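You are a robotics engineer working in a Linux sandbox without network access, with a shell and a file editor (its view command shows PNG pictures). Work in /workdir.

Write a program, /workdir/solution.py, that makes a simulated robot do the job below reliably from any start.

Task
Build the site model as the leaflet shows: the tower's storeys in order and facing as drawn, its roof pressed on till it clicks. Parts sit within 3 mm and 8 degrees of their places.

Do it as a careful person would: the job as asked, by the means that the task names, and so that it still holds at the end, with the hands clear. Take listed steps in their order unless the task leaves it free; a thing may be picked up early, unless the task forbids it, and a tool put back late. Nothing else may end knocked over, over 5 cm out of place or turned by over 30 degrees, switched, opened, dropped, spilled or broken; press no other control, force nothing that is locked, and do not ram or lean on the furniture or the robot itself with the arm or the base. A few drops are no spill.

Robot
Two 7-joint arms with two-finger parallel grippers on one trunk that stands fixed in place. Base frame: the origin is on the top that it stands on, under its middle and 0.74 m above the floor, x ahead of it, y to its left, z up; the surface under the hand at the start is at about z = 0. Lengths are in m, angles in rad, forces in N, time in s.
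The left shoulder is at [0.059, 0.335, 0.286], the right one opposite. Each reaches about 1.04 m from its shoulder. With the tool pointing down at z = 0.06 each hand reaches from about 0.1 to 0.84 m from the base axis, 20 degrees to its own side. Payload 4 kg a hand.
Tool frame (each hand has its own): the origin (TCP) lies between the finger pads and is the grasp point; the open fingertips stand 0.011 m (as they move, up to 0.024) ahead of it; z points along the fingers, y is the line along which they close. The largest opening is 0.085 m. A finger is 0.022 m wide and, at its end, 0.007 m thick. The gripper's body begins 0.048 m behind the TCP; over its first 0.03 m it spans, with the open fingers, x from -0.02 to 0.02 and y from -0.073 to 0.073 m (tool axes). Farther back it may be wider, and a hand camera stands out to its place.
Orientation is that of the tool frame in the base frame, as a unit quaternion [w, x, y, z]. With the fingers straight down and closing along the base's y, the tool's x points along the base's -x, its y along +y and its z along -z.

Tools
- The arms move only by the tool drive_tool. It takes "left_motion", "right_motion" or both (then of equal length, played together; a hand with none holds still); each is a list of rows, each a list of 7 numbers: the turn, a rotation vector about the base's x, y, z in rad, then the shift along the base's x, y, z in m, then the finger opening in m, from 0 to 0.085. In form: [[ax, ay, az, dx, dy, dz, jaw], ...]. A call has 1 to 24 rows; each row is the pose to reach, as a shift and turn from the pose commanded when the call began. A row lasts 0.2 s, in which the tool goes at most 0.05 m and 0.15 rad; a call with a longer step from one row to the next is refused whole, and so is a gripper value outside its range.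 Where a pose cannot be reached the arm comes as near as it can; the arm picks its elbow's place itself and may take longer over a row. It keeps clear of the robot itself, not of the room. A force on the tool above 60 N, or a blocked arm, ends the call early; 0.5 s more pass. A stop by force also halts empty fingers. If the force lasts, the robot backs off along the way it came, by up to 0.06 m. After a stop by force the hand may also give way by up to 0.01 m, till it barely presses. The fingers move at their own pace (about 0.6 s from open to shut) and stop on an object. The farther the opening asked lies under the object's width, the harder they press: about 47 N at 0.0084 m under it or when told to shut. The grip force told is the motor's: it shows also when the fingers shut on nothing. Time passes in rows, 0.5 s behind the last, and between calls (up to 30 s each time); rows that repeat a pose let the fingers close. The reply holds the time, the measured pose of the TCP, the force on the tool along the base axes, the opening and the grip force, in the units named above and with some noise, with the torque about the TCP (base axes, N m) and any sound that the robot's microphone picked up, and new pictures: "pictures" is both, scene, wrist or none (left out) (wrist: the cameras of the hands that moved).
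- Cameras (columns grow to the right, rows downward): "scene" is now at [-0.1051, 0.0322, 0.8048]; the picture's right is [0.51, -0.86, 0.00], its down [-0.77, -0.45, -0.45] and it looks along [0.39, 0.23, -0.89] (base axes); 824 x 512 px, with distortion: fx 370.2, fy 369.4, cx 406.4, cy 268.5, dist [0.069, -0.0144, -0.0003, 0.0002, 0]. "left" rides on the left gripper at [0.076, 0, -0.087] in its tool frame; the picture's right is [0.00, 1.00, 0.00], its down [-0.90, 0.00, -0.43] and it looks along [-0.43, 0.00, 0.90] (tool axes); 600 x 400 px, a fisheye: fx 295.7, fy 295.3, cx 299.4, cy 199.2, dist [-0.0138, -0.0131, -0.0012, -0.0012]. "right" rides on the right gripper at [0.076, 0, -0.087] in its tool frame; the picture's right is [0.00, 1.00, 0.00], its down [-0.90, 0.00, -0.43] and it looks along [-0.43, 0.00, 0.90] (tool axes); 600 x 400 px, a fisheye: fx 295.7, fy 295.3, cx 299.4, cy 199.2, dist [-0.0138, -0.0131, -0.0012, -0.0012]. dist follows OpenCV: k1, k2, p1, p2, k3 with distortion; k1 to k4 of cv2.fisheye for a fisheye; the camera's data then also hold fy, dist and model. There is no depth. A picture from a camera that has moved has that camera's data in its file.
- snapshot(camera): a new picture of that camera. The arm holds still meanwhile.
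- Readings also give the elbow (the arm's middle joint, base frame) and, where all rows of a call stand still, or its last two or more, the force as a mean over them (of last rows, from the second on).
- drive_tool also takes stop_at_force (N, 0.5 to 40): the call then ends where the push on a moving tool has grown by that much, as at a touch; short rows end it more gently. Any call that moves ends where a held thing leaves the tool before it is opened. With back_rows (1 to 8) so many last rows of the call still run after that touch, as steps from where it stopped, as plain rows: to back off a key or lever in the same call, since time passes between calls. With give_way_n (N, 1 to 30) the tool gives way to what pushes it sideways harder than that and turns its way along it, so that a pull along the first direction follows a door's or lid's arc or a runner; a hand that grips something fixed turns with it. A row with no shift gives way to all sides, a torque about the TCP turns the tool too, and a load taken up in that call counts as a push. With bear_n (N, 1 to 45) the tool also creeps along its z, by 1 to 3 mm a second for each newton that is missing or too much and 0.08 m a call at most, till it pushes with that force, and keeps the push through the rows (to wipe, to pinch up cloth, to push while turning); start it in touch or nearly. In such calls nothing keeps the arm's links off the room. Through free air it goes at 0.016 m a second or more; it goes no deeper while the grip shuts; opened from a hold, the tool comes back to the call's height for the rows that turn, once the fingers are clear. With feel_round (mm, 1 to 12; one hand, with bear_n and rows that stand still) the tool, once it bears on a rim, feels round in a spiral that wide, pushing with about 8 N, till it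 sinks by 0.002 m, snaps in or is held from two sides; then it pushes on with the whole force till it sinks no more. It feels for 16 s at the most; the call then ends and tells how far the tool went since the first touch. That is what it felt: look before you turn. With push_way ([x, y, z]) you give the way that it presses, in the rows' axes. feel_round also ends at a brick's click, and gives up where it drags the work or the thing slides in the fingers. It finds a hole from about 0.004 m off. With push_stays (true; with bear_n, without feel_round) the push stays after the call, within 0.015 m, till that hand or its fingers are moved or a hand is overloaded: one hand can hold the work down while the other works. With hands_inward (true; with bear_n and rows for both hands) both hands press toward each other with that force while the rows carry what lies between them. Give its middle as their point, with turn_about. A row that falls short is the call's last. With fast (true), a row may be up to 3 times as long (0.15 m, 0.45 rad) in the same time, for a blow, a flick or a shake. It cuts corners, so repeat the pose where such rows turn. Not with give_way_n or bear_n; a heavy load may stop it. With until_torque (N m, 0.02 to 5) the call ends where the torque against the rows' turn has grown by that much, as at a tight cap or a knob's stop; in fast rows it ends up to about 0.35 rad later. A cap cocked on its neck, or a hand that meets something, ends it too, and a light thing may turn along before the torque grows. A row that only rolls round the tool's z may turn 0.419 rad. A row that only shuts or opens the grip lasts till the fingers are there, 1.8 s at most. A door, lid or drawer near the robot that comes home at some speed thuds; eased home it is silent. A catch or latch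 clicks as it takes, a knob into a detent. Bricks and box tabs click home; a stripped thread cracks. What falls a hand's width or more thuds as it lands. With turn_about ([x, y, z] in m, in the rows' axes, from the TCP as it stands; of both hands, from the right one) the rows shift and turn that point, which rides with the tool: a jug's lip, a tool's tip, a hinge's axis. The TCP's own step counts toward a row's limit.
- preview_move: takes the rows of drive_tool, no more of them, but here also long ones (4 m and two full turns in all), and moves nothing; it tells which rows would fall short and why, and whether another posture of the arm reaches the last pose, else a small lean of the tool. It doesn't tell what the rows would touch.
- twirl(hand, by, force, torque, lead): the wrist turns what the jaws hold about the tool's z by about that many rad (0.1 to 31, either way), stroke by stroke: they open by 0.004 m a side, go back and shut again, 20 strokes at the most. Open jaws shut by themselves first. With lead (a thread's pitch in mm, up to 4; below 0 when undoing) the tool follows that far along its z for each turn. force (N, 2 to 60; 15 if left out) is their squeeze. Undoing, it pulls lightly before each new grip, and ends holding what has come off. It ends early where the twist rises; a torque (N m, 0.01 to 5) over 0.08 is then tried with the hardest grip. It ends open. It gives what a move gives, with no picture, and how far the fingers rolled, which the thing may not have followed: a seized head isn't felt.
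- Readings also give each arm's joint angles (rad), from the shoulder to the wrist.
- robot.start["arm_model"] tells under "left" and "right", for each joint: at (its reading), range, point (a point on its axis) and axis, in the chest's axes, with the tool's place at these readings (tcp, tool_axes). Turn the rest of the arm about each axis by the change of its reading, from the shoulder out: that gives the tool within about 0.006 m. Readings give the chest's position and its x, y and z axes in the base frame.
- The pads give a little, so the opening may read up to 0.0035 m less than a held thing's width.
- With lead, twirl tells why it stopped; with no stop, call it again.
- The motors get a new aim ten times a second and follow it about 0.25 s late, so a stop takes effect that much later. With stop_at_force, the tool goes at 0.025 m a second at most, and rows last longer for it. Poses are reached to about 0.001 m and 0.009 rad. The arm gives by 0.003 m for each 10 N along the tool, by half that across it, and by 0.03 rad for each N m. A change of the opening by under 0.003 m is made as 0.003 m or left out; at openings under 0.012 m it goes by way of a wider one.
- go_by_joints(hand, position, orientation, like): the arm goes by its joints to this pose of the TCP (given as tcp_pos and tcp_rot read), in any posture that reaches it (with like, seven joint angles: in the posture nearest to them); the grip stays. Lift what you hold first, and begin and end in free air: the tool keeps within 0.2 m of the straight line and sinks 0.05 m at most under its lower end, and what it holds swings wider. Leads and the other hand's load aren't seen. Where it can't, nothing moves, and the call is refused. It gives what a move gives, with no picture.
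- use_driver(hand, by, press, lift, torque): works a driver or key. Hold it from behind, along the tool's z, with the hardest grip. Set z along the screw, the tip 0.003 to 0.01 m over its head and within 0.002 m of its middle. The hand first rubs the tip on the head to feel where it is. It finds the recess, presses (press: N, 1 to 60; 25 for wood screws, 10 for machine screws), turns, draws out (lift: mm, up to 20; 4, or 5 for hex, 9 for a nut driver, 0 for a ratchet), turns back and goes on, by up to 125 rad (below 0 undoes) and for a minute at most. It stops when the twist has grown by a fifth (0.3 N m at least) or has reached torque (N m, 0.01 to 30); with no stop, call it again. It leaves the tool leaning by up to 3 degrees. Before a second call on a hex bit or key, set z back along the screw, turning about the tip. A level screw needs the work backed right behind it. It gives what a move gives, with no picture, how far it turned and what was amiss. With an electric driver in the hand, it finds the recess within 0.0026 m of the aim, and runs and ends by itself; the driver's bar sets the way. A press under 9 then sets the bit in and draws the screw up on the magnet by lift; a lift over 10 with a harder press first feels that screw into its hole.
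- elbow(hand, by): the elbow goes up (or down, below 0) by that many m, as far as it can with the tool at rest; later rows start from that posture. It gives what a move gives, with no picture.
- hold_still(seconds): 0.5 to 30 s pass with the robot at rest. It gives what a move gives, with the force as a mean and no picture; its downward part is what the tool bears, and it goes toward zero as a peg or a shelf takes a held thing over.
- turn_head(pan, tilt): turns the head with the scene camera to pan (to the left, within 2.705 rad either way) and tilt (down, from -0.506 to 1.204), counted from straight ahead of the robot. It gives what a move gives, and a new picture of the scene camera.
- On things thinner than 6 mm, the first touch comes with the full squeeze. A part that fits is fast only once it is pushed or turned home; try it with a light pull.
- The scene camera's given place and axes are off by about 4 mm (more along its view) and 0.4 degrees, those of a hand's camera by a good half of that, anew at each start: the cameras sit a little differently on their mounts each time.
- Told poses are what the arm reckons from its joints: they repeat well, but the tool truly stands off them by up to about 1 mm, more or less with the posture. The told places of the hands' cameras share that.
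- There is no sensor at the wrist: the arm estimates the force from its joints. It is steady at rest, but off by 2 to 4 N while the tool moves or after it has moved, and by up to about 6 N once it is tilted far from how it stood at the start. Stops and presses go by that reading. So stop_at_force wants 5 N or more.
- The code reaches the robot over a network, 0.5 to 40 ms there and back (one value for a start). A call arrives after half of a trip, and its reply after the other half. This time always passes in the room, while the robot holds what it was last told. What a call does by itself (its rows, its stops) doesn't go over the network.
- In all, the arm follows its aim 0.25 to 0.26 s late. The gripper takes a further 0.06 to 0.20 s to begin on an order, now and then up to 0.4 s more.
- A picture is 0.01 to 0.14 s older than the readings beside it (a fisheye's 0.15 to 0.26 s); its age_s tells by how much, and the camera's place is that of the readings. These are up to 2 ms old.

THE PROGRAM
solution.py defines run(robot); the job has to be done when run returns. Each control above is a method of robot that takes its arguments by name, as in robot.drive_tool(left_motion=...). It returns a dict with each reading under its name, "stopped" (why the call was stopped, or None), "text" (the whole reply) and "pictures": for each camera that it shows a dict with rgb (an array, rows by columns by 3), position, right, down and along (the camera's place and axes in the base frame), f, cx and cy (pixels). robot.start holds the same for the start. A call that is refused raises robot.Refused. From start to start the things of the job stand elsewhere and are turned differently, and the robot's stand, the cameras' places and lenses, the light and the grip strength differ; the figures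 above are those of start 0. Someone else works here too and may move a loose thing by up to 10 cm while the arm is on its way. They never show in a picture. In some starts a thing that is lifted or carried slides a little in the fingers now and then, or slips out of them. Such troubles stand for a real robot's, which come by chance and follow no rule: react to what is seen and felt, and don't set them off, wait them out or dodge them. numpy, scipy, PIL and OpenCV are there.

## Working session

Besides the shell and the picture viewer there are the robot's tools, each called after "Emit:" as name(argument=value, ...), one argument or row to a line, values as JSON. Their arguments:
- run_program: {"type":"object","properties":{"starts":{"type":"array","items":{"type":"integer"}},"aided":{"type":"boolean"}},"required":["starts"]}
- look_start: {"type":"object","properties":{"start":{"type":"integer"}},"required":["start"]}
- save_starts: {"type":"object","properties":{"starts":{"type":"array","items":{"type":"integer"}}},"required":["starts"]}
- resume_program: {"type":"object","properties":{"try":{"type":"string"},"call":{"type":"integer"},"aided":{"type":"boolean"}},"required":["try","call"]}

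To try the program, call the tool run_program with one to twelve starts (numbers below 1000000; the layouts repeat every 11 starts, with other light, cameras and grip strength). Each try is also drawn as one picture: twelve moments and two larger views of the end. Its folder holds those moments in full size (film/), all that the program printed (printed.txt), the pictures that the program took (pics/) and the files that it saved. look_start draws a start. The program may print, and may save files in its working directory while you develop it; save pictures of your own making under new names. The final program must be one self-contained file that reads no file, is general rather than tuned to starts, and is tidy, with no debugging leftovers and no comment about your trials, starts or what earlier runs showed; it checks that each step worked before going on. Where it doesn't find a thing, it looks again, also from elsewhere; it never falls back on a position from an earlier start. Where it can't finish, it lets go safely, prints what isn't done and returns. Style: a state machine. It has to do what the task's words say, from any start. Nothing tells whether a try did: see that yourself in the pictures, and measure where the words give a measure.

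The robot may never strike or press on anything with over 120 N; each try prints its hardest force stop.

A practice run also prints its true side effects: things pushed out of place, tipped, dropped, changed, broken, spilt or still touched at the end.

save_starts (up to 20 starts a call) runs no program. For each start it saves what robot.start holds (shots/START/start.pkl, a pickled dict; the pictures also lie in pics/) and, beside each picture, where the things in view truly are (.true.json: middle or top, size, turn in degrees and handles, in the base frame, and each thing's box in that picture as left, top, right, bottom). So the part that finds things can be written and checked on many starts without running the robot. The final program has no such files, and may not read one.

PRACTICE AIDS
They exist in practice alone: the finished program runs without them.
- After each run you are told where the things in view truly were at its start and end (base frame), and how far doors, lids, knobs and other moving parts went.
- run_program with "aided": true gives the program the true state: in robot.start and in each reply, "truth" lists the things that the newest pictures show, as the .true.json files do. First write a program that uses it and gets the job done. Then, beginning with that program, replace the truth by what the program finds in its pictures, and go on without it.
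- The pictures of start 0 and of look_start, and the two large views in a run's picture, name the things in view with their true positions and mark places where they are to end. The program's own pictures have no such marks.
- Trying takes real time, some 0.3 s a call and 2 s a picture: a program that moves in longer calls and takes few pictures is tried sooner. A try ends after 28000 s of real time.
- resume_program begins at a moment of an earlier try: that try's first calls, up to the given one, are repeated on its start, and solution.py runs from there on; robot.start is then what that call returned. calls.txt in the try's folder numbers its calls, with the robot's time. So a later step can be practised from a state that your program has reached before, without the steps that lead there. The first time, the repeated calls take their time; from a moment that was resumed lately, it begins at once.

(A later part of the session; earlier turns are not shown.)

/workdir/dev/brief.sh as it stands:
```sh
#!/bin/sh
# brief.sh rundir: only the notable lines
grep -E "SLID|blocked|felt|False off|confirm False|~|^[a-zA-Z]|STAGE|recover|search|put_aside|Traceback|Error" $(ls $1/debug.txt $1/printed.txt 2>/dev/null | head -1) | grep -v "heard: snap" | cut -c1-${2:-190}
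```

Emit:
run_program(
  starts=[7,8,9,10,21,53],
  aided=true,
)

```text
start 7: the program ran to its end; ended at 452 s after 291 calls; force stops 0; side effects: none; picture: runs/019_start7/film.png
truly, at the start (base frame, m): orange storey block middle [0.441, 0.32, 0.019], turned 178.0 degrees; white storey block middle [0.19, 0.561, 0.018], turned -122.0 degrees; teal storey block middle [0.216, 0.454, 0.019], turned 2.0 degrees; white storey block middle [0.299, 0.481, 0.019], turned -90.0 degrees; blue storey block middle [0.436, 0.569, 0.019], turned 111.0 degrees; market hall middle [0.455, 0.15, 0.025], turned -116.0 degrees; planetarium dome middle [0.426, 0.054, 0.029], turned -146.0 degrees; foot bridge middle [0.423, 0.239, 0.017], turned -111.0 degrees; model tree middle [0.124, 0.269, 0.024], turned -84.0 degrees; model tree middle [0.122, 0.155, 0.024], turned -6.0 degrees; model tree middle [0.038, 0.204, 0.024], turned -57.0 degrees; tower roof middle [0.363, 0.625, 0.025], turned 25.0 degrees; control board leaflet middle [0.622, 0.525, 0.133], turned -90.0 degrees; site model leaflet middle [0.617, 0.083, 0.133], turned -89.0 degrees; site plate middle [0.286, 0.3, 0.077], turned -90.0 degrees; model kit board middle [0.323, 0.3, 0.009], turned -90.0 degrees
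truly, at the end (base frame, m): orange storey block middle [0.308, 0.357, 0.04], turned -90.0 degrees; white storey block middle [0.308, 0.346, 0.106], turned -90.0 degrees; teal storey block middle [0.309, 0.368, 0.084], turned 90.0 degrees; white storey block middle [0.308, 0.346, 0.062], turned -90.0 degrees; blue storey block middle [0.308, 0.368, 0.128], turned 90.0 degrees; market hall middle [0.332, 0.234, 0.048], turned -90.0 degrees; planetarium dome middle [0.243, 0.216, 0.05], turned 90.0 degrees; foot bridge middle [0.241, 0.296, 0.048], turned -90.0 degrees; model tree middle [0.23, 0.358, 0.053], turned -134.0 degrees; model tree middle [0.23, 0.4, 0.053], turned -106.0 degrees; model tree middle [0.282, 0.261, 0.053], turned -22.0 degrees; tower roof middle [0.308, 0.357, 0.157], turned -90.0 degrees
The model is built.

start 8: the program ran to its end; ended at 544 s after 313 calls; force stops 0; side effects: none; picture: runs/019_start8/film.png
truly, at the start (base frame, m): orange storey block middle [0.43, -0.103, 0.019], turned -92.0 degrees; white storey block middle [0.044, -0.187, 0.011], turned 14.0 degrees; teal storey block middle [0.238, -0.057, 0.019], turned -88.0 degrees; white storey block middle [0.466, -0.175, 0.016], turned -13.0 degrees; blue storey block middle [0.323, -0.049, 0.019], turned 71.0 degrees; market hall middle [0.478, -0.372, 0.019], turned 88.0 degrees; planetarium dome middle [0.354, -0.622, 0.029], turned -109.0 degrees; foot bridge middle [0.414, -0.46, 0.017], turned -156.0 degrees; model tree middle [0.14, -0.312, 0.024], turned -12.0 degrees; model tree middle [0.201, -0.493, 0.032], turned 177.0 degrees; model tree middle [0.277, -0.575, 0.032], turned 73.0 degrees; tower roof middle [0.406, 0.01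, 0.025], turned 107.0 degrees; site model leaflet middle [0.618, -0.557, 0.133], turned -89.0 degrees; control board leaflet middle [0.622, -0.075, 0.133], turned -90.0 degrees; site plate middle [0.286, -0.3, 0.077], turned -90.0 degrees; model kit board middle [0.323, -0.3, 0.009], turned -90.0 degrees
truly, at the end (base frame, m): orange storey block middle [0.309, -0.243, 0.04], turned 90.0 degrees; white storey block middle [0.308, -0.254, 0.106], turned -90.0 degrees; white storey block middle [0.309, -0.255, 0.062], turned -90.0 degrees; blue storey block middle [0.308, -0.232, 0.128], turned 90.0 degrees; market hall middle [0.332, -0.366, 0.048], turned 90.0 degrees; planetarium dome middle [0.243, -0.385, 0.05], turned 0.0 degrees; foot bridge middle [0.241, -0.305, 0.048], turned 90.0 degrees; model tree middle [0.281, -0.341, 0.053], turned 116.0 degrees; model tree middle [0.23, -0.242, 0.053], turned -123.0 degrees; model tree middle [0.231, -0.2, 0.053], turned 62.0 degrees; tower roof middle [0.308, -0.243, 0.157], turned 90.0 degrees
The model is built.

start 9: the program ran to its end; ended at 138 s after 81 calls; force stops 0; side effects: none; picture: runs/019_start9/film.png
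truly, at the start (base frame, m): orange storey block middle [0.388, -0.082, 0.019], turned -73.0 degrees; white storey block middle [0.118, -0.213, 0.011], turned -83.0 degrees; teal storey block middle [0.227, -0.119, 0.019], turned -90.0 degrees; white storey block middle [0.466, -0.207, 0.016], turned -69.0 degrees; blue storey block middle [0.302, -0.039, 0.019], turned 173.0 degrees; market hall middle [0.359, -0.512, 0.027], turned 155.0 degrees; planetarium dome middle [0.285, -0.601, 0.029], turned -47.0 degrees; foot bridge middle [0.447, -0.405, 0.017], turned 98.0 degrees; model tree middle [0.117, -0.394, 0.024], turned -21.0 degrees; model tree middle [0.15, -0.323, 0.024], turned 111.0 degrees; model tree middle [0.269, -0.52, 0.032], turned 107.0 degrees; tower roof middle [0.401, 0.006, 0.025], turned 100.0 degrees; site model leaflet middle [0.615, -0.547, 0.133], turned -89.0 degrees; control board leaflet middle [0.622, -0.075, 0.133], turned -90.0 degrees; site plate middle [0.286, -0.3, 0.077], turned -90.0 degrees; model kit board middle [0.323, -0.3, 0.009], turned -90.0 degrees
truly, at the end (base frame, m): orange storey block middle [0.388, -0.082, 0.019], turned -73.0 degrees; white storey block middle [0.118, -0.213, 0.011], turned -83.0 degrees; teal storey block middle [0.227, -0.119, 0.019], turned -90.0 degrees; white storey block middle [0.466, -0.207, 0.016], turned -69.0 degrees; blue storey block middle [0.302, -0.039, 0.019], turned 173.0 degrees; market hall middle [0.332, -0.366, 0.048], turned -90.0 degrees; planetarium dome middle [0.243, -0.384, 0.05], turned -90.0 degrees; foot bridge middle [0.447, -0.405, 0.017], turned 98.0 degrees; model tree middle [0.117, -0.394, 0.024], turned -21.0 degrees; model tree middle [0.15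, -0.323, 0.024], turned 111.0 degrees; model tree middle [0.269, -0.52, 0.032], turned 107.0 degrees; tower roof middle [0.401, 0.006, 0.025], turned 99.0 degrees
Not done: bridge, tree, tree, tree, orange storey, white storey, teal storey, white storey, blue storey, roof

start 10: the program ran to its end; ended at 475 s after 290 calls; force stops 0; side effects: none; picture: runs/019_start10/film.png
truly, at the start (base frame, m): orange storey block middle [0.371, -0.177, 0.019], turned -149.0 degrees; white storey block middle [0.089, -0.189, 0.011], turned 123.0 degrees; teal storey block middle [0.036, -0.115, 0.011], turned -179.0 degrees; white storey block middle [0.384, -0.28, 0.019], turned -65.0 degrees; blue storey block middle [0.222, -0.036, 0.019], turned 27.0 degrees; market hall middle [0.262, -0.548, 0.027], turned 124.0 degrees; planetarium dome middle [0.235, -0.693, 0.026], turned 17.0 degrees; foot bridge middle [0.406, -0.544, 0.015], turned -9.0 degrees; model tree middle [0.107, -0.262, 0.024], turned 100.0 degrees; model tree middle [0.196, -0.552, 0.032], turned -135.0 degrees; model tree middle [0.212, -0.624, 0.032], turned 170.0 degrees; tower roof middle [0.317, -0.028, 0.025], turned -123.0 degrees; control board leaflet middle [0.572, -0.125, 0.133], turned -90.0 degrees; site model leaflet middle [0.556, -0.581, 0.133], turned -90.0 degrees; site plate middle [0.236, -0.35, 0.077], turned -90.0 degrees; model kit board middle [0.273, -0.35, 0.009], turned -90.0 degrees
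truly, at the end (base frame, m): orange storey block middle [0.258, -0.293, 0.04], turned -90.0 degrees; white storey block middle [0.258, -0.305, 0.106], turned -90.0 degrees; teal storey block middle [0.258, -0.283, 0.084], turned 90.0 degrees; white storey block middle [0.258, -0.305, 0.062], turned -90.0 degrees; blue storey block middle [0.258, -0.283, 0.128], turned 90.0 degrees; market hall middle [0.282, -0.416, 0.048], turned 90.0 degrees; planetarium dome middle [0.193, -0.435, 0.05], turned -60.0 degrees; foot bridge middle [0.191, -0.354, 0.048], turned -90.0 degrees; model tree middle [0.23, -0.391, 0.053], turned 86.0 degrees; model tree middle [0.18, -0.292, 0.053], turned -91.0 degrees; model tree middle [0.179, -0.251, 0.053], turned -169.0 degrees; tower roof middle [0.258, -0.293, 0.157], turned -90.0 degrees; drop off tray middle [0.458, 0.27, 0.03], turned -90.0 degrees
The model is built.

start 21: the program ran to its end; ended at 576 s after 340 calls; force stops 0; side effects: none; picture: runs/019_start21/film.png
truly, at the start (base frame, m): orange storey block middle [0.371, -0.177, 0.019], turned -149.0 degrees; white storey block middle [0.089, -0.189, 0.011], turned 123.0 degrees; teal storey block middle [0.036, -0.115, 0.011], turned -179.0 degrees; white storey block middle [0.384, -0.28, 0.019], turned -65.0 degrees; blue storey block middle [0.222, -0.036, 0.019], turned 27.0 degrees; market hall middle [0.262, -0.548, 0.027], turned 124.0 degrees; planetarium dome middle [0.235, -0.693, 0.026], turned 17.0 degrees; foot bridge middle [0.406, -0.544, 0.015], turned -9.0 degrees; model tree middle [0.107, -0.262, 0.024], turned 100.0 degrees; model tree middle [0.196, -0.552, 0.032], turned -135.0 degrees; model tree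 middle [0.212, -0.624, 0.032], turned 170.0 degrees; tower roof middle [0.317, -0.028, 0.025], turned -123.0 degrees; site model leaflet middle [0.556, -0.581, 0.133], turned -90.0 degrees; control board leaflet middle [0.572, -0.125, 0.133], turned -90.0 degrees; model kit board middle [0.273, -0.35, 0.009], turned -90.0 degrees; collect tray middle [0.458, -0.97, 0.03], turned -90.0 degrees
truly, at the end (base frame, m): orange storey block middle [0.258, -0.293, 0.04], turned 90.0 degrees; white storey block middle [0.258, -0.304, 0.106], turned -91.0 degrees; teal storey block middle [0.258, -0.283, 0.084], turned 90.0 degrees; white storey block middle [0.258, -0.305, 0.062], turned -90.0 degrees; blue storey block middle [0.258, -0.283, 0.128], turned 90.0 degrees; market hall middle [0.282, -0.416, 0.048], turned 90.0 degrees; planetarium dome middle [0.192, -0.435, 0.05], turned -90.0 degrees; foot bridge middle [0.191, -0.355, 0.048], turned 90.0 degrees; model tree middle [0.232, -0.39, 0.053], turned 84.0 degrees; model tree middle [0.18, -0.25, 0.053], turned 44.0 degrees; model tree middle [0.18, -0.292, 0.053], turned 37.0 degrees; tower roof middle [0.258, -0.293, 0.157], turned 90.0 degrees; drop off tray middle [0.458, 0.27, 0.03], turned -90.0 degrees
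The model is built.

start 53: the program ran to its end; ended at 470 s after 278 calls; force stops 0; side effects: none; picture: runs/019_start53/film.png
truly, at the start (base frame, m): orange storey block middle [0.388, -0.082, 0.019], turned -73.0 degrees; white storey block middle [0.118, -0.213, 0.011], turned -83.0 degrees; teal storey block middle [0.227, -0.119, 0.019], turned -90.0 degrees; white storey block middle [0.466, -0.207, 0.016], turned -69.0 degrees; blue storey block middle [0.302, -0.039, 0.019], turned 173.0 degrees; market hall middle [0.359, -0.512, 0.027], turned 155.0 degrees; planetarium dome middle [0.285, -0.601, 0.029], turned -47.0 degrees; foot bridge middle [0.447, -0.405, 0.017], turned 98.0 degrees; model tree middle [0.117, -0.394, 0.024], turned -21.0 degrees; model tree middle [0.15, -0.323, 0.024], turned 111.0 degrees; model tree middle [0.269, -0.52, 0.032], turned 107.0 degrees; tower roof middle [0.401, 0.006, 0.025], turned 100.0 degrees; site model leaflet middle [0.615, -0.547, 0.133], turned -89.0 degrees; control board leaflet middle [0.622, -0.075, 0.133], turned -90.0 degrees; model kit board middle [0.323, -0.3, 0.009], turned -90.0 degrees; site plate middle [0.286, -0.3, 0.077], turned -90.0 degrees
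truly, at the end (base frame, m): orange storey block middle [0.308, -0.244, 0.04], turned 90.0 degrees; white storey block middle [0.308, -0.255, 0.106], turned -90.0 degrees; teal storey block middle [0.308, -0.233, 0.084], turned 90.0 degrees; white storey block middle [0.308, -0.255, 0.062], turned -90.0 degrees; blue storey block middle [0.308, -0.233, 0.128], turned 90.0 degrees; market hall middle [0.332, -0.366, 0.048], turned -90.0 degrees; planetarium dome middle [0.243, -0.384, 0.05], turned -90.0 degrees; foot bridge middle [0.241, -0.305, 0.048], turned 90.0 degrees; model tree middle [0.229, -0.201, 0.053], turned 119.0 degrees; model tree middle [0.281, -0.341, 0.053], turned -114.0 degrees; model tree middle [0.23, -0.242, 0.053], turned 153.0 degrees; tower roof middle [0.308, -0.243, 0.157], turned 90.0 degrees
The model is built.
```

```bash
cd /workdir; for r in runs/019*; do echo $r; sh dev/brief.sh $r 170 | head -14; done; grep -A3 ">>> pink" runs/019_start9/debug.txt | cut -c1-200 | head; grep -E "survey|pink" runs/019_start9/debug.txt | head -3
```

```text
runs/019_start10
[ 86.9] choose (cpu 0.4) >>> pink right cost 14.0 w18 tilt -15 STAGE [ 0.29 -0.11  0.01] at [ 404. -543.   16.] up 0.97
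    #30 blocked: [-0.12 -0.67  8.06 -0.16 -0.1   0.08] F [-1.2, 0.8, 2.5] seen [-0.54 -0.5   8.15 -0.06  0.03  0.04] m0.96/0.92
    #39 blocked: [-0.19  0.02  7.88 -0.32  0.16  0.1 ] F [-0.6, 0.5, 1.5] seen [ 0.16  0.16  7.66 -0.15  0.29  0.48] m0.61/0.89
    #41 blocked: [ 0.24 -0.23  7.72  0.13  0.04 -0.23] F [-0.3, -1.6, 1.3] seen [ 0.35 -0.14  7.79 -0.15  0.51 -0.24] m0.69/0.89
      ~ the left tool went since the first touch: [-0.0019, 0.0014, -0.0091] / stopped in row 1 (left hand): it sank and bears again, or is held from two sides; the comma
    #41 felt: [-1.56  0.67 -1.48 -0.94 -0.26  0.12] F [0.5, -0.5, 0.8] None
The model is built.
runs/019_start21
[100.2] choose (cpu 0.4) >>> pink right cost 14.3 w18 tilt -15 STAGE [ 0.25 -0.14  0.01] at [ 406. -544.   15.] up 0.98
    #32 blocked: [ 0.75 -0.54  8.14 -0.    0.2  -0.11] F [0.1, -0.9, 2.2] seen [ 0.64 -0.68  8.13  0.1   0.22 -0.04] m0.95/0.92
    #34 blocked: [ 0.02 -0.67  8.15  0.12 -0.17  0.03] F [0.4, -0.6, 1.5] seen [-0.09 -0.79  8.07  0.02 -0.34 -0.04] m0.95/0.93
      ~ the left tool went since the first touch: [-0.0006, -0.0007, 0.0]
    #34 felt: [-0.38 -2.47  8.15 -0.23 -0.11 -0.48] F [1.9, -1.5, 8.4] None
    #35 blocked: [-0.38 -2.47  8.15 -0.23 -0.11 -0.48] F [1.9, -1.5, 8.4] seen [-0.18 -2.64  8.23  0.07 -0.1  -0.48] m0.95/0.92
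    #51 blocked: [-0.05 -0.14  8.09 -0.19 -0.2   0.1 ] F [-0.5, 0.0, 2.7] seen [ 0.15 -0.39  8.49 -0.35  0.05 -0.01] m0.36/0.88
    #53 blocked: [ 0.12 -0.11  8.18 -0.03  0.18 -0.01] F [-0.4, -0.6, 2.1] seen [-0.29 -0.43  8.29 -0.27  0.56 -0.06] m0.37/0.88
      ~ the right tool went since the first touch: [0.0002, -0.0013, -0.009] / stopped in row 1 (right hand): it sank and bears again, or is held from two sides; the comm
    #53 felt: [ 0.02 -1.11 -0.72 -0.34  0.26  0.07] F [-0.2, -0.3, 3.0] None
    #57 confirm False [ 0.14 -0.19  0.45  0.62 -0.22 -1.08] m0.32 c0.34
grip: the part is not between the fingers
[292.8] recover (cpu 0.2) lacking []
    #60 confirm False [-0.3  -0.62 -0.01 -0.35 -0.19  0.16] m0.27 c-0.14
runs/019_start53
    #45 blocked: [-0.07  0.62  8.26  0.24  0.06  0.15] F [-0.7, 1.3, -0.7] seen [-0.03  1.52  8.15 -0.1  -0.16  0.27] m0.49/0.90
    #47 blocked: [ 0.86 -0.15  8.01 -0.12  0.14 -0.16] F [-1.0, 0.9, -0.7] seen [ 0.52  0.11  8.23 -0.55 -0.23 -0.13] m0.47/0.90
      ~ the right tool went since the first touch: [-0.0014, -0.0013, -0.009] / stopped in row 1 (right hand): it sank and bears again, or is held from two sides; the com
    #47 felt: [-0.84 -1.45 -0.99 -0.48 -0.01 -0.09] F [-1.7, 0.4, -0.7] None
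The model is built.
runs/019_start7
    #40 blocked: [-0.16  0.54  8.08  0.17  0.09 -0.03] F [2.0, -1.4, 2.9] seen [-0.57  0.67  8.04  0.09  0.02 -0.11] m0.51/0.86
[299.4] choose (cpu 1.0) >>> teal right cost 8.0 w58 tilt -22 STAGE [0.34 0.07 0.01] at [216. 455.  20.] up 1.00
The model is built.
runs/019_start8
[ 39.5] choose (cpu 1.2) >>> yellow right cost 6.2 w58 tilt -7 STAGE [0.22 0.07 0.  ] at [ 478. -372.   20.] up 1.00
[ 54.4] choose (cpu 1.0) >>> yellow right cost 6.5 w58 tilt -22 STAGE [0.22 0.07 0.  ] at [ 477. -373.   18.] up 0.97
    SLID inhand [ 5.3   0.68 -0.67  0.48 16.2  -0.01] m0.86 SLID
[127.3] choose (cpu 0.6) >>> pink right cost 8.9 w18 tilt 0 STAGE [0.22 0.07 0.  ] at [ 414. -460.   18.] up 1.00
    SLID inhand [-0.3  -0.37  3.53  0.09  2.54  0.05] m0.81 SLID
    #32 aligning: [-0.23  1.88 20.95 -2.74 -0.52 -0.02]  inhand [-0.3  -0.37  3.53  0.09  2.54  0.05] m0.81 SLID
[398.3] choose (cpu 1.4) >>> teal right cost 13.9 w42 tilt -150 STAGE [0.23 0.07 0.03] at [238. -58.  20.] up -1.00
    SLID inhand [ 0.54 -0.44  3.48  0.   -1.5   0.21] m0.95 SLID
    #75 aligning: [-0.26 -0.46 66.15  1.03  0.15  0.26]  inhand [ 0.54 -0.44  3.48  0.   -1.5   0.21] m0.95 SLID
The model is built.
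runs/019_start9
choose: there is no way to take the bridge
[100.2] recover (cpu 0.3) lacking []
choose: there is no way to take the bridge
[104.2] recover (cpu 0.3) lacking []
choose: there is no way to take the bridge
[111.1] recover (cpu 0.3) lacking []
choose: there is no way to take the bridge
[114.8] recover (cpu 0.3) lacking []
choose: there is no way to take the bridge
[118.5] recover (cpu 0.3) lacking []
choose: there is no way to take the bridge
[122.2] recover (cpu 0.3) lacking []
choose: there is no way to take the bridge
[125.8] recover (cpu 0.3) lacking []
[  0.0] survey (cpu 12.7) mount [ 1.2   0.66  1.31 -0.29  0.04  0.01] feet [0.51 0.51 0.51 0.52 0.51 0.52 0.52 0.52 0.51 0.51 0.51]
    pink [ 446. -405.   18.] yaw 97 tilt 91 m0.52 c0.84
```

```bash
cd /workdir && ls && wc -l src/* && ls runs | tail -15
```

```text
__pycache__
all.py
dev
pics
runs
shots
solution.py
src
start0
v
    95 src/a_geometry.py
   169 src/b_kit.py
   119 src/c_view.py
   145 src/d_fit.py
   117 src/e_hand.py
   110 src/f_parts.py
   158 src/g_arm.py
    69 src/h_plan.py
   184 src/i_find.py
   114 src/j_drive.py
   169 src/k_site.py
   196 src/l_crew.py
   349 src/m_build.py
    86 src/z_debug.py
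  2080 total
014_start2
014_start3
015_start1
016_start1
017_start1
018_start2
018_start4
018_start5
018_start6
019_start10
019_start21
019_start53
019_start7
019_start8
019_start9
```

```bash
cd /workdir && cat src/m_build.py
```

```text
# ------------------------------------------------------------------ the job

def way_out(tool):
    """The way up along which open fingers pass the sides of what they straddle."""
    return unit(Z - tool[:3, 1] * tool[2, 1])


class Builder:
    """The state machine. Each state is a method that returns the next one; None ends the job.

    find_bench > survey > choose > reach > grip > carry_over > align > insert > release > verify > choose
    and at last press > inspect > finish. search looks for a lost part, set_down ends a carry that only serves a regrip,
    recover and put_aside follow any trouble, and give_up ends the job when one part has taken too many attempts.
    """

    MOST_ATTEMPTS = 16

    def __init__(self, robot):
        self.robot, self.crew = robot, Crew(robot)
        self.site = self.crew.site
        self.move = self.aim = self.seat = None
        self.attempts = self.blocks = self.most_built = self.presses = 0
        self.clicked = False

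    @property
    def arm(self):
        return self.crew.arm

    def run(self):
        state = self.find_bench
        while state:
            try:
                state = state()
            except (Trouble, self.robot.Refused) as trouble:
                print(f'{state.__name__}: {trouble}')
                if self.aim is not None and not isinstance(trouble, Slipped):
                    self.arm.shunned.append(self.aim)
                self.attempts, self.aim = self.attempts + 1, None
                state = self.finish if state == self.give_up else self.recover
            if self.attempts > self.MOST_ATTEMPTS and state in (self.recover, self.choose):
                state = self.give_up

    def travel(self, goal, jaw=None):
        if not self.crew.travel(self.arm, goal, jaw):
            raise Trouble(f'the {self.arm.name} arm has no clear way')

    def target(self, held, plate=None):
        """The tool pose that takes the part, which lies at held in the tool frame, to its goal."""
        move = self.move
        goal = (plate or self.site.bench.plate).pose @ move.goal if move.place else move.goal
        return goal @ inverse(held)

    def height(self):
        """How far the held part is above its seat."""
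        return self.arm.tool[2, 3] - self.seat[2, 3]

    def sits(self, thing, views):
        """Whether a built-in thing is seen at its place, in these views or else from two other sides."""
        for bearing in (1.0, -1.0, None):
            if any(self.site.in_place(thing, view) for view in views):
                return True
            if bearing:
                views = self.crew.look_at(self.site.middle_of(thing), 0.24, bearing) or views
        self.site.unbuild(thing, views[0])
        print(f'the {thing.kind.colour} part is not at its place')
        return False

    def note(self, what, value):
        pass

    # -- states

    def find_bench(self):
        """Find the plate in the pictures of the start, or else from the arms' parking poses."""
        crew, pictures = self.crew, self.robot.start['pictures']
        views = [View(pictures['scene'])] + [arm.view(pictures[arm.name]) for arm in crew.arms]
        for arm in (*crew.arms, None):
            plate = best_of(list(filter(None, [find_plate([view], self.site.plate_shape) for view in views])))
            if plate:
                self.site.bench = Bench(Estimate(levelled(plate.pose, PLATE_TOP), plate.cov))
                return self.survey
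            if arm:
                crew.park(arm)
                views = [arm.look(), View(self.robot.snapshot(camera='scene')['pictures']['scene'])]
        raise Trouble('the plate is not in sight')

    def survey(self):
        """Look over the bench with the nearer arm: board, leaflets and parts."""
        crew, site, bench = self.crew, self.site, self.site.bench
        views = crew.use(min(crew.arms, key=lambda arm: np.linalg.norm(bench.board[:3, 3] - arm.chain.foot)))
        bench.board = Bench(bench.plate).board
        side = np.sign((carry(self.arm.tool, 0.2 * X) - bench.board[:3, 3])[1]) or 1
        for x, y in ((-0.2, 0.22), (0.03, 0.28), (0.06, 0), (0.03, -0.28), (-0.2, -0.22)):
            views += crew.look_at(carry(bench.board, (x, side * y, 0)), 0.33)
        bench.measure(views, site.bodies())
        site.hunt(views)
        return self.choose

    def choose(self):
        """Plan the move for the leaflet's next step."""
        site, self.aim = self.site, None
        steps, built = site.open_places(), sum(bool(thing.place) for thing in site.things)
        if built > self.most_built:
            self.most_built, self.attempts = built, 0
            for arm in self.crew.arms:
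                arm.shunned = []
        self.attempts += 1
        if not steps:
            return self.inspect if self.clicked or self.presses >= 3 else self.press
        things = site.loose(steps[0][0].kind)
        if not things:
            return self.search
        self.move = self.crew.plan(things, steps[0])
        return self.reach

    def search(self):
        """Look for the part that is needed next, all over the bench."""
        site = self.site
        name = site.open_places()[0][0].kind
        for x, y in ((0, 0), (0, 0.27), (-0.22, 0.25), (-0.22, -0.25), (0, -0.27), (0.1, -0.4), (0.1, 0.4), (-0.15, 0)):
            for view in self.crew.look_at(carry(site.bench.board, (x, y, 0)), 0.3):
                site.sight_plate(view)
                site.review(view)
            if site.loose(name):
                return self.choose
        self.attempts += 3
        self.crew.use(self.crew.other(self.arm))
        raise Trouble(f'the {name} is not to be found')

    def reach(self):
        """Hover over the part and look at it closely; plan anew if it is not as it was thought to be."""
        move, site = self.move, self.site
        self.crew.use(move.arm)
        self.aim = move.pick
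        self.travel(shifted(self.aim, way_out(self.aim) * HOVER), opened(move.width, FINGER_GAP))
        view = self.arm.look()
        site.sight_plate(view)
        there = site.sight(move.thing, view)
        site.review(view, move.thing)
        if not there:
            print(f'the {move.kind.colour} part is not where it was')
            return self.choose
        change = difference(move.pick, self.aim)
        hand = hand_blocks(move.width)[:3] + hand_blocks(self.arm.jaw)
        room_left = self.crew.room(self.arm, move.thing).check(move.pick[None], hand)[2][0]
        if np.linalg.norm(change[:3]) > 8 * MM or np.linalg.norm(change[3:]) > 12 * DEG or room_left < 0.5 * MM:
            return self.choose
        return self.grip

    def grip(self):
        """Go down around the part, close the fingers and lift it."""
        move, thing, arm = self.move, self.move.thing, self.arm
        arm.go(shifted(move.pick, way_out(move.pick) * (HOVER - 0.008)))
        if arm.feel(move.pick, 10) and arm.feel(move.pick, 10) and arm.off(move.pick) > 3 * MM:
            raise Trouble('the fingers met something on their way down')
        if not self.site.confirm(thing, arm.look()):
            raise Trouble('the part is not between the fingers')
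        seen = Estimate(thing.estimate.pose @ move.twin, thing.estimate.cov).moved(inverse(arm.tool))
        arm.set_jaw(move.width - SQUEEZE)
        if not arm.holds(move.width):
            raise Trouble('the fingers did not close on the part')
        lift = 0.035
        if move.place:
            above = thing.estimate.pose[:3, 3] - (self.site.bench.plate.pose @ move.place.pose)[:3, 3]
            if np.linalg.norm(above[:2]) < 5 * MM:
                lift = max(lift, move.place.entry + 0.018 - above[2])
        squared = nudged(inverse(move.grip), difference(seen.pose, inverse(move.grip)) * (1, 0, 1, 0, 1, 0))
        thing.estimate = Estimate(squared, seen.cov + spread((0.4, 1, 0.4), (0.6, 0.4, 0.6)))
        thing.holder, arm.held, arm.snapped, self.blocks = arm, thing, False, 0
        arm.go(shifted(arm.tool, Z * lift), 0.012)
        return self.carry_over

    def carry_over(self):
        move = self.move
        self.aim = self.target(move.thing.estimate.pose)
        self.travel(shifted(self.aim, Z * (0.018 + (move.place.entry if move.place else 0))))
        return self.align if move.place else self.set_down

    def held_pose(self, view):
        """Where the part lies in the tool frame now."""
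        if not self.arm.holds(self.move.width):
            raise Slipped('the part is no longer between the fingers')
        return inverse(self.arm.tool) @ self.site.sight_held(self.move.thing, view).pose

    def set_down(self):
        """Stand the part on its free spot."""
        arm = self.arm
        self.seat = self.target(self.held_pose(arm.look()))
        arm.go(shifted(self.seat, Z * 0.008))
        while arm.feel(shifted(self.seat, -Z * 0.004), 6, 0.002) and self.height() > 3 * MM and self.blocks < 3:
            self.blocks += 1
        self.move.thing.regrips += 1
        return self.release

    def align(self):
        """Bring the part over its seat, by pictures that show both."""
        arm, move = self.arm, self.move
        for height in (5 * MM, 3 * MM, 3 * MM):
            view = arm.look()
            held, plate = self.held_pose(view), self.site.sight_plate(view)
            if plate is None:
                raise Trouble('the plate is not in sight')
            self.seat = self.target(held, plate)
            change = difference(self.seat, self.aim)
            if np.linalg.norm(change[:3]) > 6 * MM or np.linalg.norm(change[3:]) > 5 * DEG:
                cost = holding_costs(self.crew.room(arm), (self.seat @ held)[None], inverse(held)[None],
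                                     np.array([move.width]), RELEASE_GAP, max(HOVER, move.place.entry + 0.02))
                self.attempts += 1
                if not np.isfinite(cost).all() or self.attempts > self.MOST_ATTEMPTS:
                    raise Trouble('the part cannot be seated as it is held now')
                return self.carry_over
            goal = shifted(self.seat, Z * (move.place.entry + height))
            change = difference(goal, arm.tool)
            self.note('aligning', None)
            arm.go(goal, 0.01)
            if np.linalg.norm(change[:2]) < 1.2 * MM and np.linalg.norm(change[3:]) < DEG and abs(change[2]) < 4 * MM:
                break
        return self.insert

    def insert(self):
        """Lower the part into its seat. If it catches on the rim, aim anew; from the second time, feel round first."""
        arm, place = self.arm, self.move.place
        for force in (6, 8):
            if self.height() > place.inside:
                touched = arm.feel(shifted(self.seat, Z * max(place.entry - 12 * MM, -3 * MM)), force, 0.002)
                self.note('probe', touched)
        if self.height() > place.inside and self.blocks:
            self.note('blocked', arm.look())
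            arm.play([arm.tool], bear_n=8, feel_round=1 + self.blocks / 2, push_way=[0, 0, -1])
            self.note('felt', None)
        if self.height() > place.inside:
            self.note('blocked', arm.look())
            self.blocks += 1
            arm.rise(place.entry + 4 * MM - self.height())
            if self.blocks > 4:
                raise Trouble('the part does not go into its seat')
            return self.align
        for force in (8, 12, 16):
            if self.height() > place.proud + 1.5 * MM:
                touched = arm.feel(shifted(self.seat, -Z * 4 * MM), force)
                self.note('down', touched)
        self.note('seated', arm.look())
        return self.release

    def release(self):
        move, arm = self.move, self.arm
        arm.set_jaw(opened(move.width, RELEASE_GAP))
        move.thing.estimate = move.thing.estimate.loosened(spread(1, 2)).moved(arm.tool)
        move.thing.holder, move.thing.place, arm.held, self.aim = None, move.place, None, None
        if move.place and move.place.proud:
            self.clicked, self.presses = arm.snapped, 0
        arm.go(shifted(arm.tool, Z * max(0.045, move.place.entry + 0.012 if move.place else 0)), 0.012)
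        return self.verify if move.place else self.choose

    def verify(self):
        self.sits(self.move.thing, [self.arm.look()])
        return self.choose

    def press(self):
        """Set the fingertips on the roof and press till it clicks."""
        site = self.site
        roof = next(thing for thing in site.things if thing.place.proud)
        arm, tool = self.crew.pressing(roof)
        self.crew.use(arm)
        self.aim = site.pose_of(roof) @ tool
        self.travel(shifted(self.aim, Z * 0.03), STRADDLE)
        site.sight_plate(arm.look())
        self.seat, arm.snapped = site.pose_of(roof) @ tool, False
        arm.go(shifted(self.seat, Z * 0.024))
        for force in (8, 10):
            if self.height() > roof.place.inside:
                arm.feel(shifted(self.seat, -Z * 2 * MM), force, 0.003)
                self.note('on roof', None)
        for force in (18, 27, 36, 45):
            if not arm.snapped and self.height() < roof.place.inside:
                arm.play([arm.tool] * 10, bear_n=force, push_way=[0, 0, -1])
                self.note('pressed', None)
        self.clicked, self.presses, self.aim = arm.snapped, self.presses + 1, None
        arm.rise(HOVER + 0.015)
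        self.sits(roof, [arm.look()])
        return self.choose

    def inspect(self):
        """A last look at all that could have been knocked from its place."""
        views = self.crew.look_at(self.site.bench.plate.pose[:3, 3], 0.32) or [self.arm.look()]
        exposed = [thing for thing in self.site.things if 'storey' not in thing.place.kind]
        return self.finish if all(self.sits(thing, views) for thing in exposed) else self.choose

    def recover(self):
        """After any trouble: get the hand clear, and see how things lie now."""
        arm, site = self.arm, self.site
        if site.bench is None or arm is None or not arm.calibrated and not site.things:
            return self.find_bench
        if arm.held and arm.holds(self.move.width):
            return self.put_aside
        spot = arm.tool[:3, 3] * (1, 1, 0)
        if arm.held:
            site.things.remove(arm.held)
            arm.held = None
        if self.move and arm.jaw < opened(self.move.width, RELEASE_GAP):
            arm.set_jaw(opened(self.move.width, RELEASE_GAP))
        arm.rise(HOVER)
        for view in self.crew.look_at(spot, 0.26) or [arm.look()]:
            site.sight_plate(view)
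            site.review(view)
        return self.choose

    def put_aside(self):
        """Set the held part down on a free spot, to take it anew."""
        arm, move = self.arm, self.move
        if move.place and self.seat is not None and np.linalg.norm((arm.tool - self.seat)[:2, 3]) < 0.01:
            arm.rise(move.place.entry + 0.018 - self.height())
        stages = self.crew.stages(move.thing, lying=True)
        costs = holding_costs(self.crew.room(arm), stages, inverse(move.thing.estimate.pose)[None],
                              np.array([move.width]), RELEASE_GAP)[:, 0] + 5 * (stages[:, 2, 2] < 0.99)
        if not np.isfinite(costs.min()):
            return self.give_up
        move.place, move.goal, self.blocks = None, stages[np.argmin(costs)], 0
        return self.carry_over

    def give_up(self):
        """Lower what is held till it rests, and let go."""
        arm = self.arm
        if arm and arm.held:
            arm.feel(shifted(arm.tool, -Z * arm.tool[2, 3]), 6)
            arm.set_jaw(opened(self.move.width, RELEASE_GAP))
            self.site.things.remove(arm.held)
            arm.held = None
            arm.rise(HOVER)
        return self.finish

    def finish(self):
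        """Take the hand clear and tell how the job stands."""
        try:
            if self.arm:
                self.crew.park(self.arm)
        except (Trouble, self.robot.Refused) as trouble:
            print(trouble)
        missing = [place.kind for step in self.site.open_places() for place in step]
        if missing:
            print('Not done: ' + ', '.join(missing))
        else:
            print('The model is built.' if self.clicked else 'Not done: the roof is on, but it did not click.')


def run(robot):
    Builder(robot).run()
```

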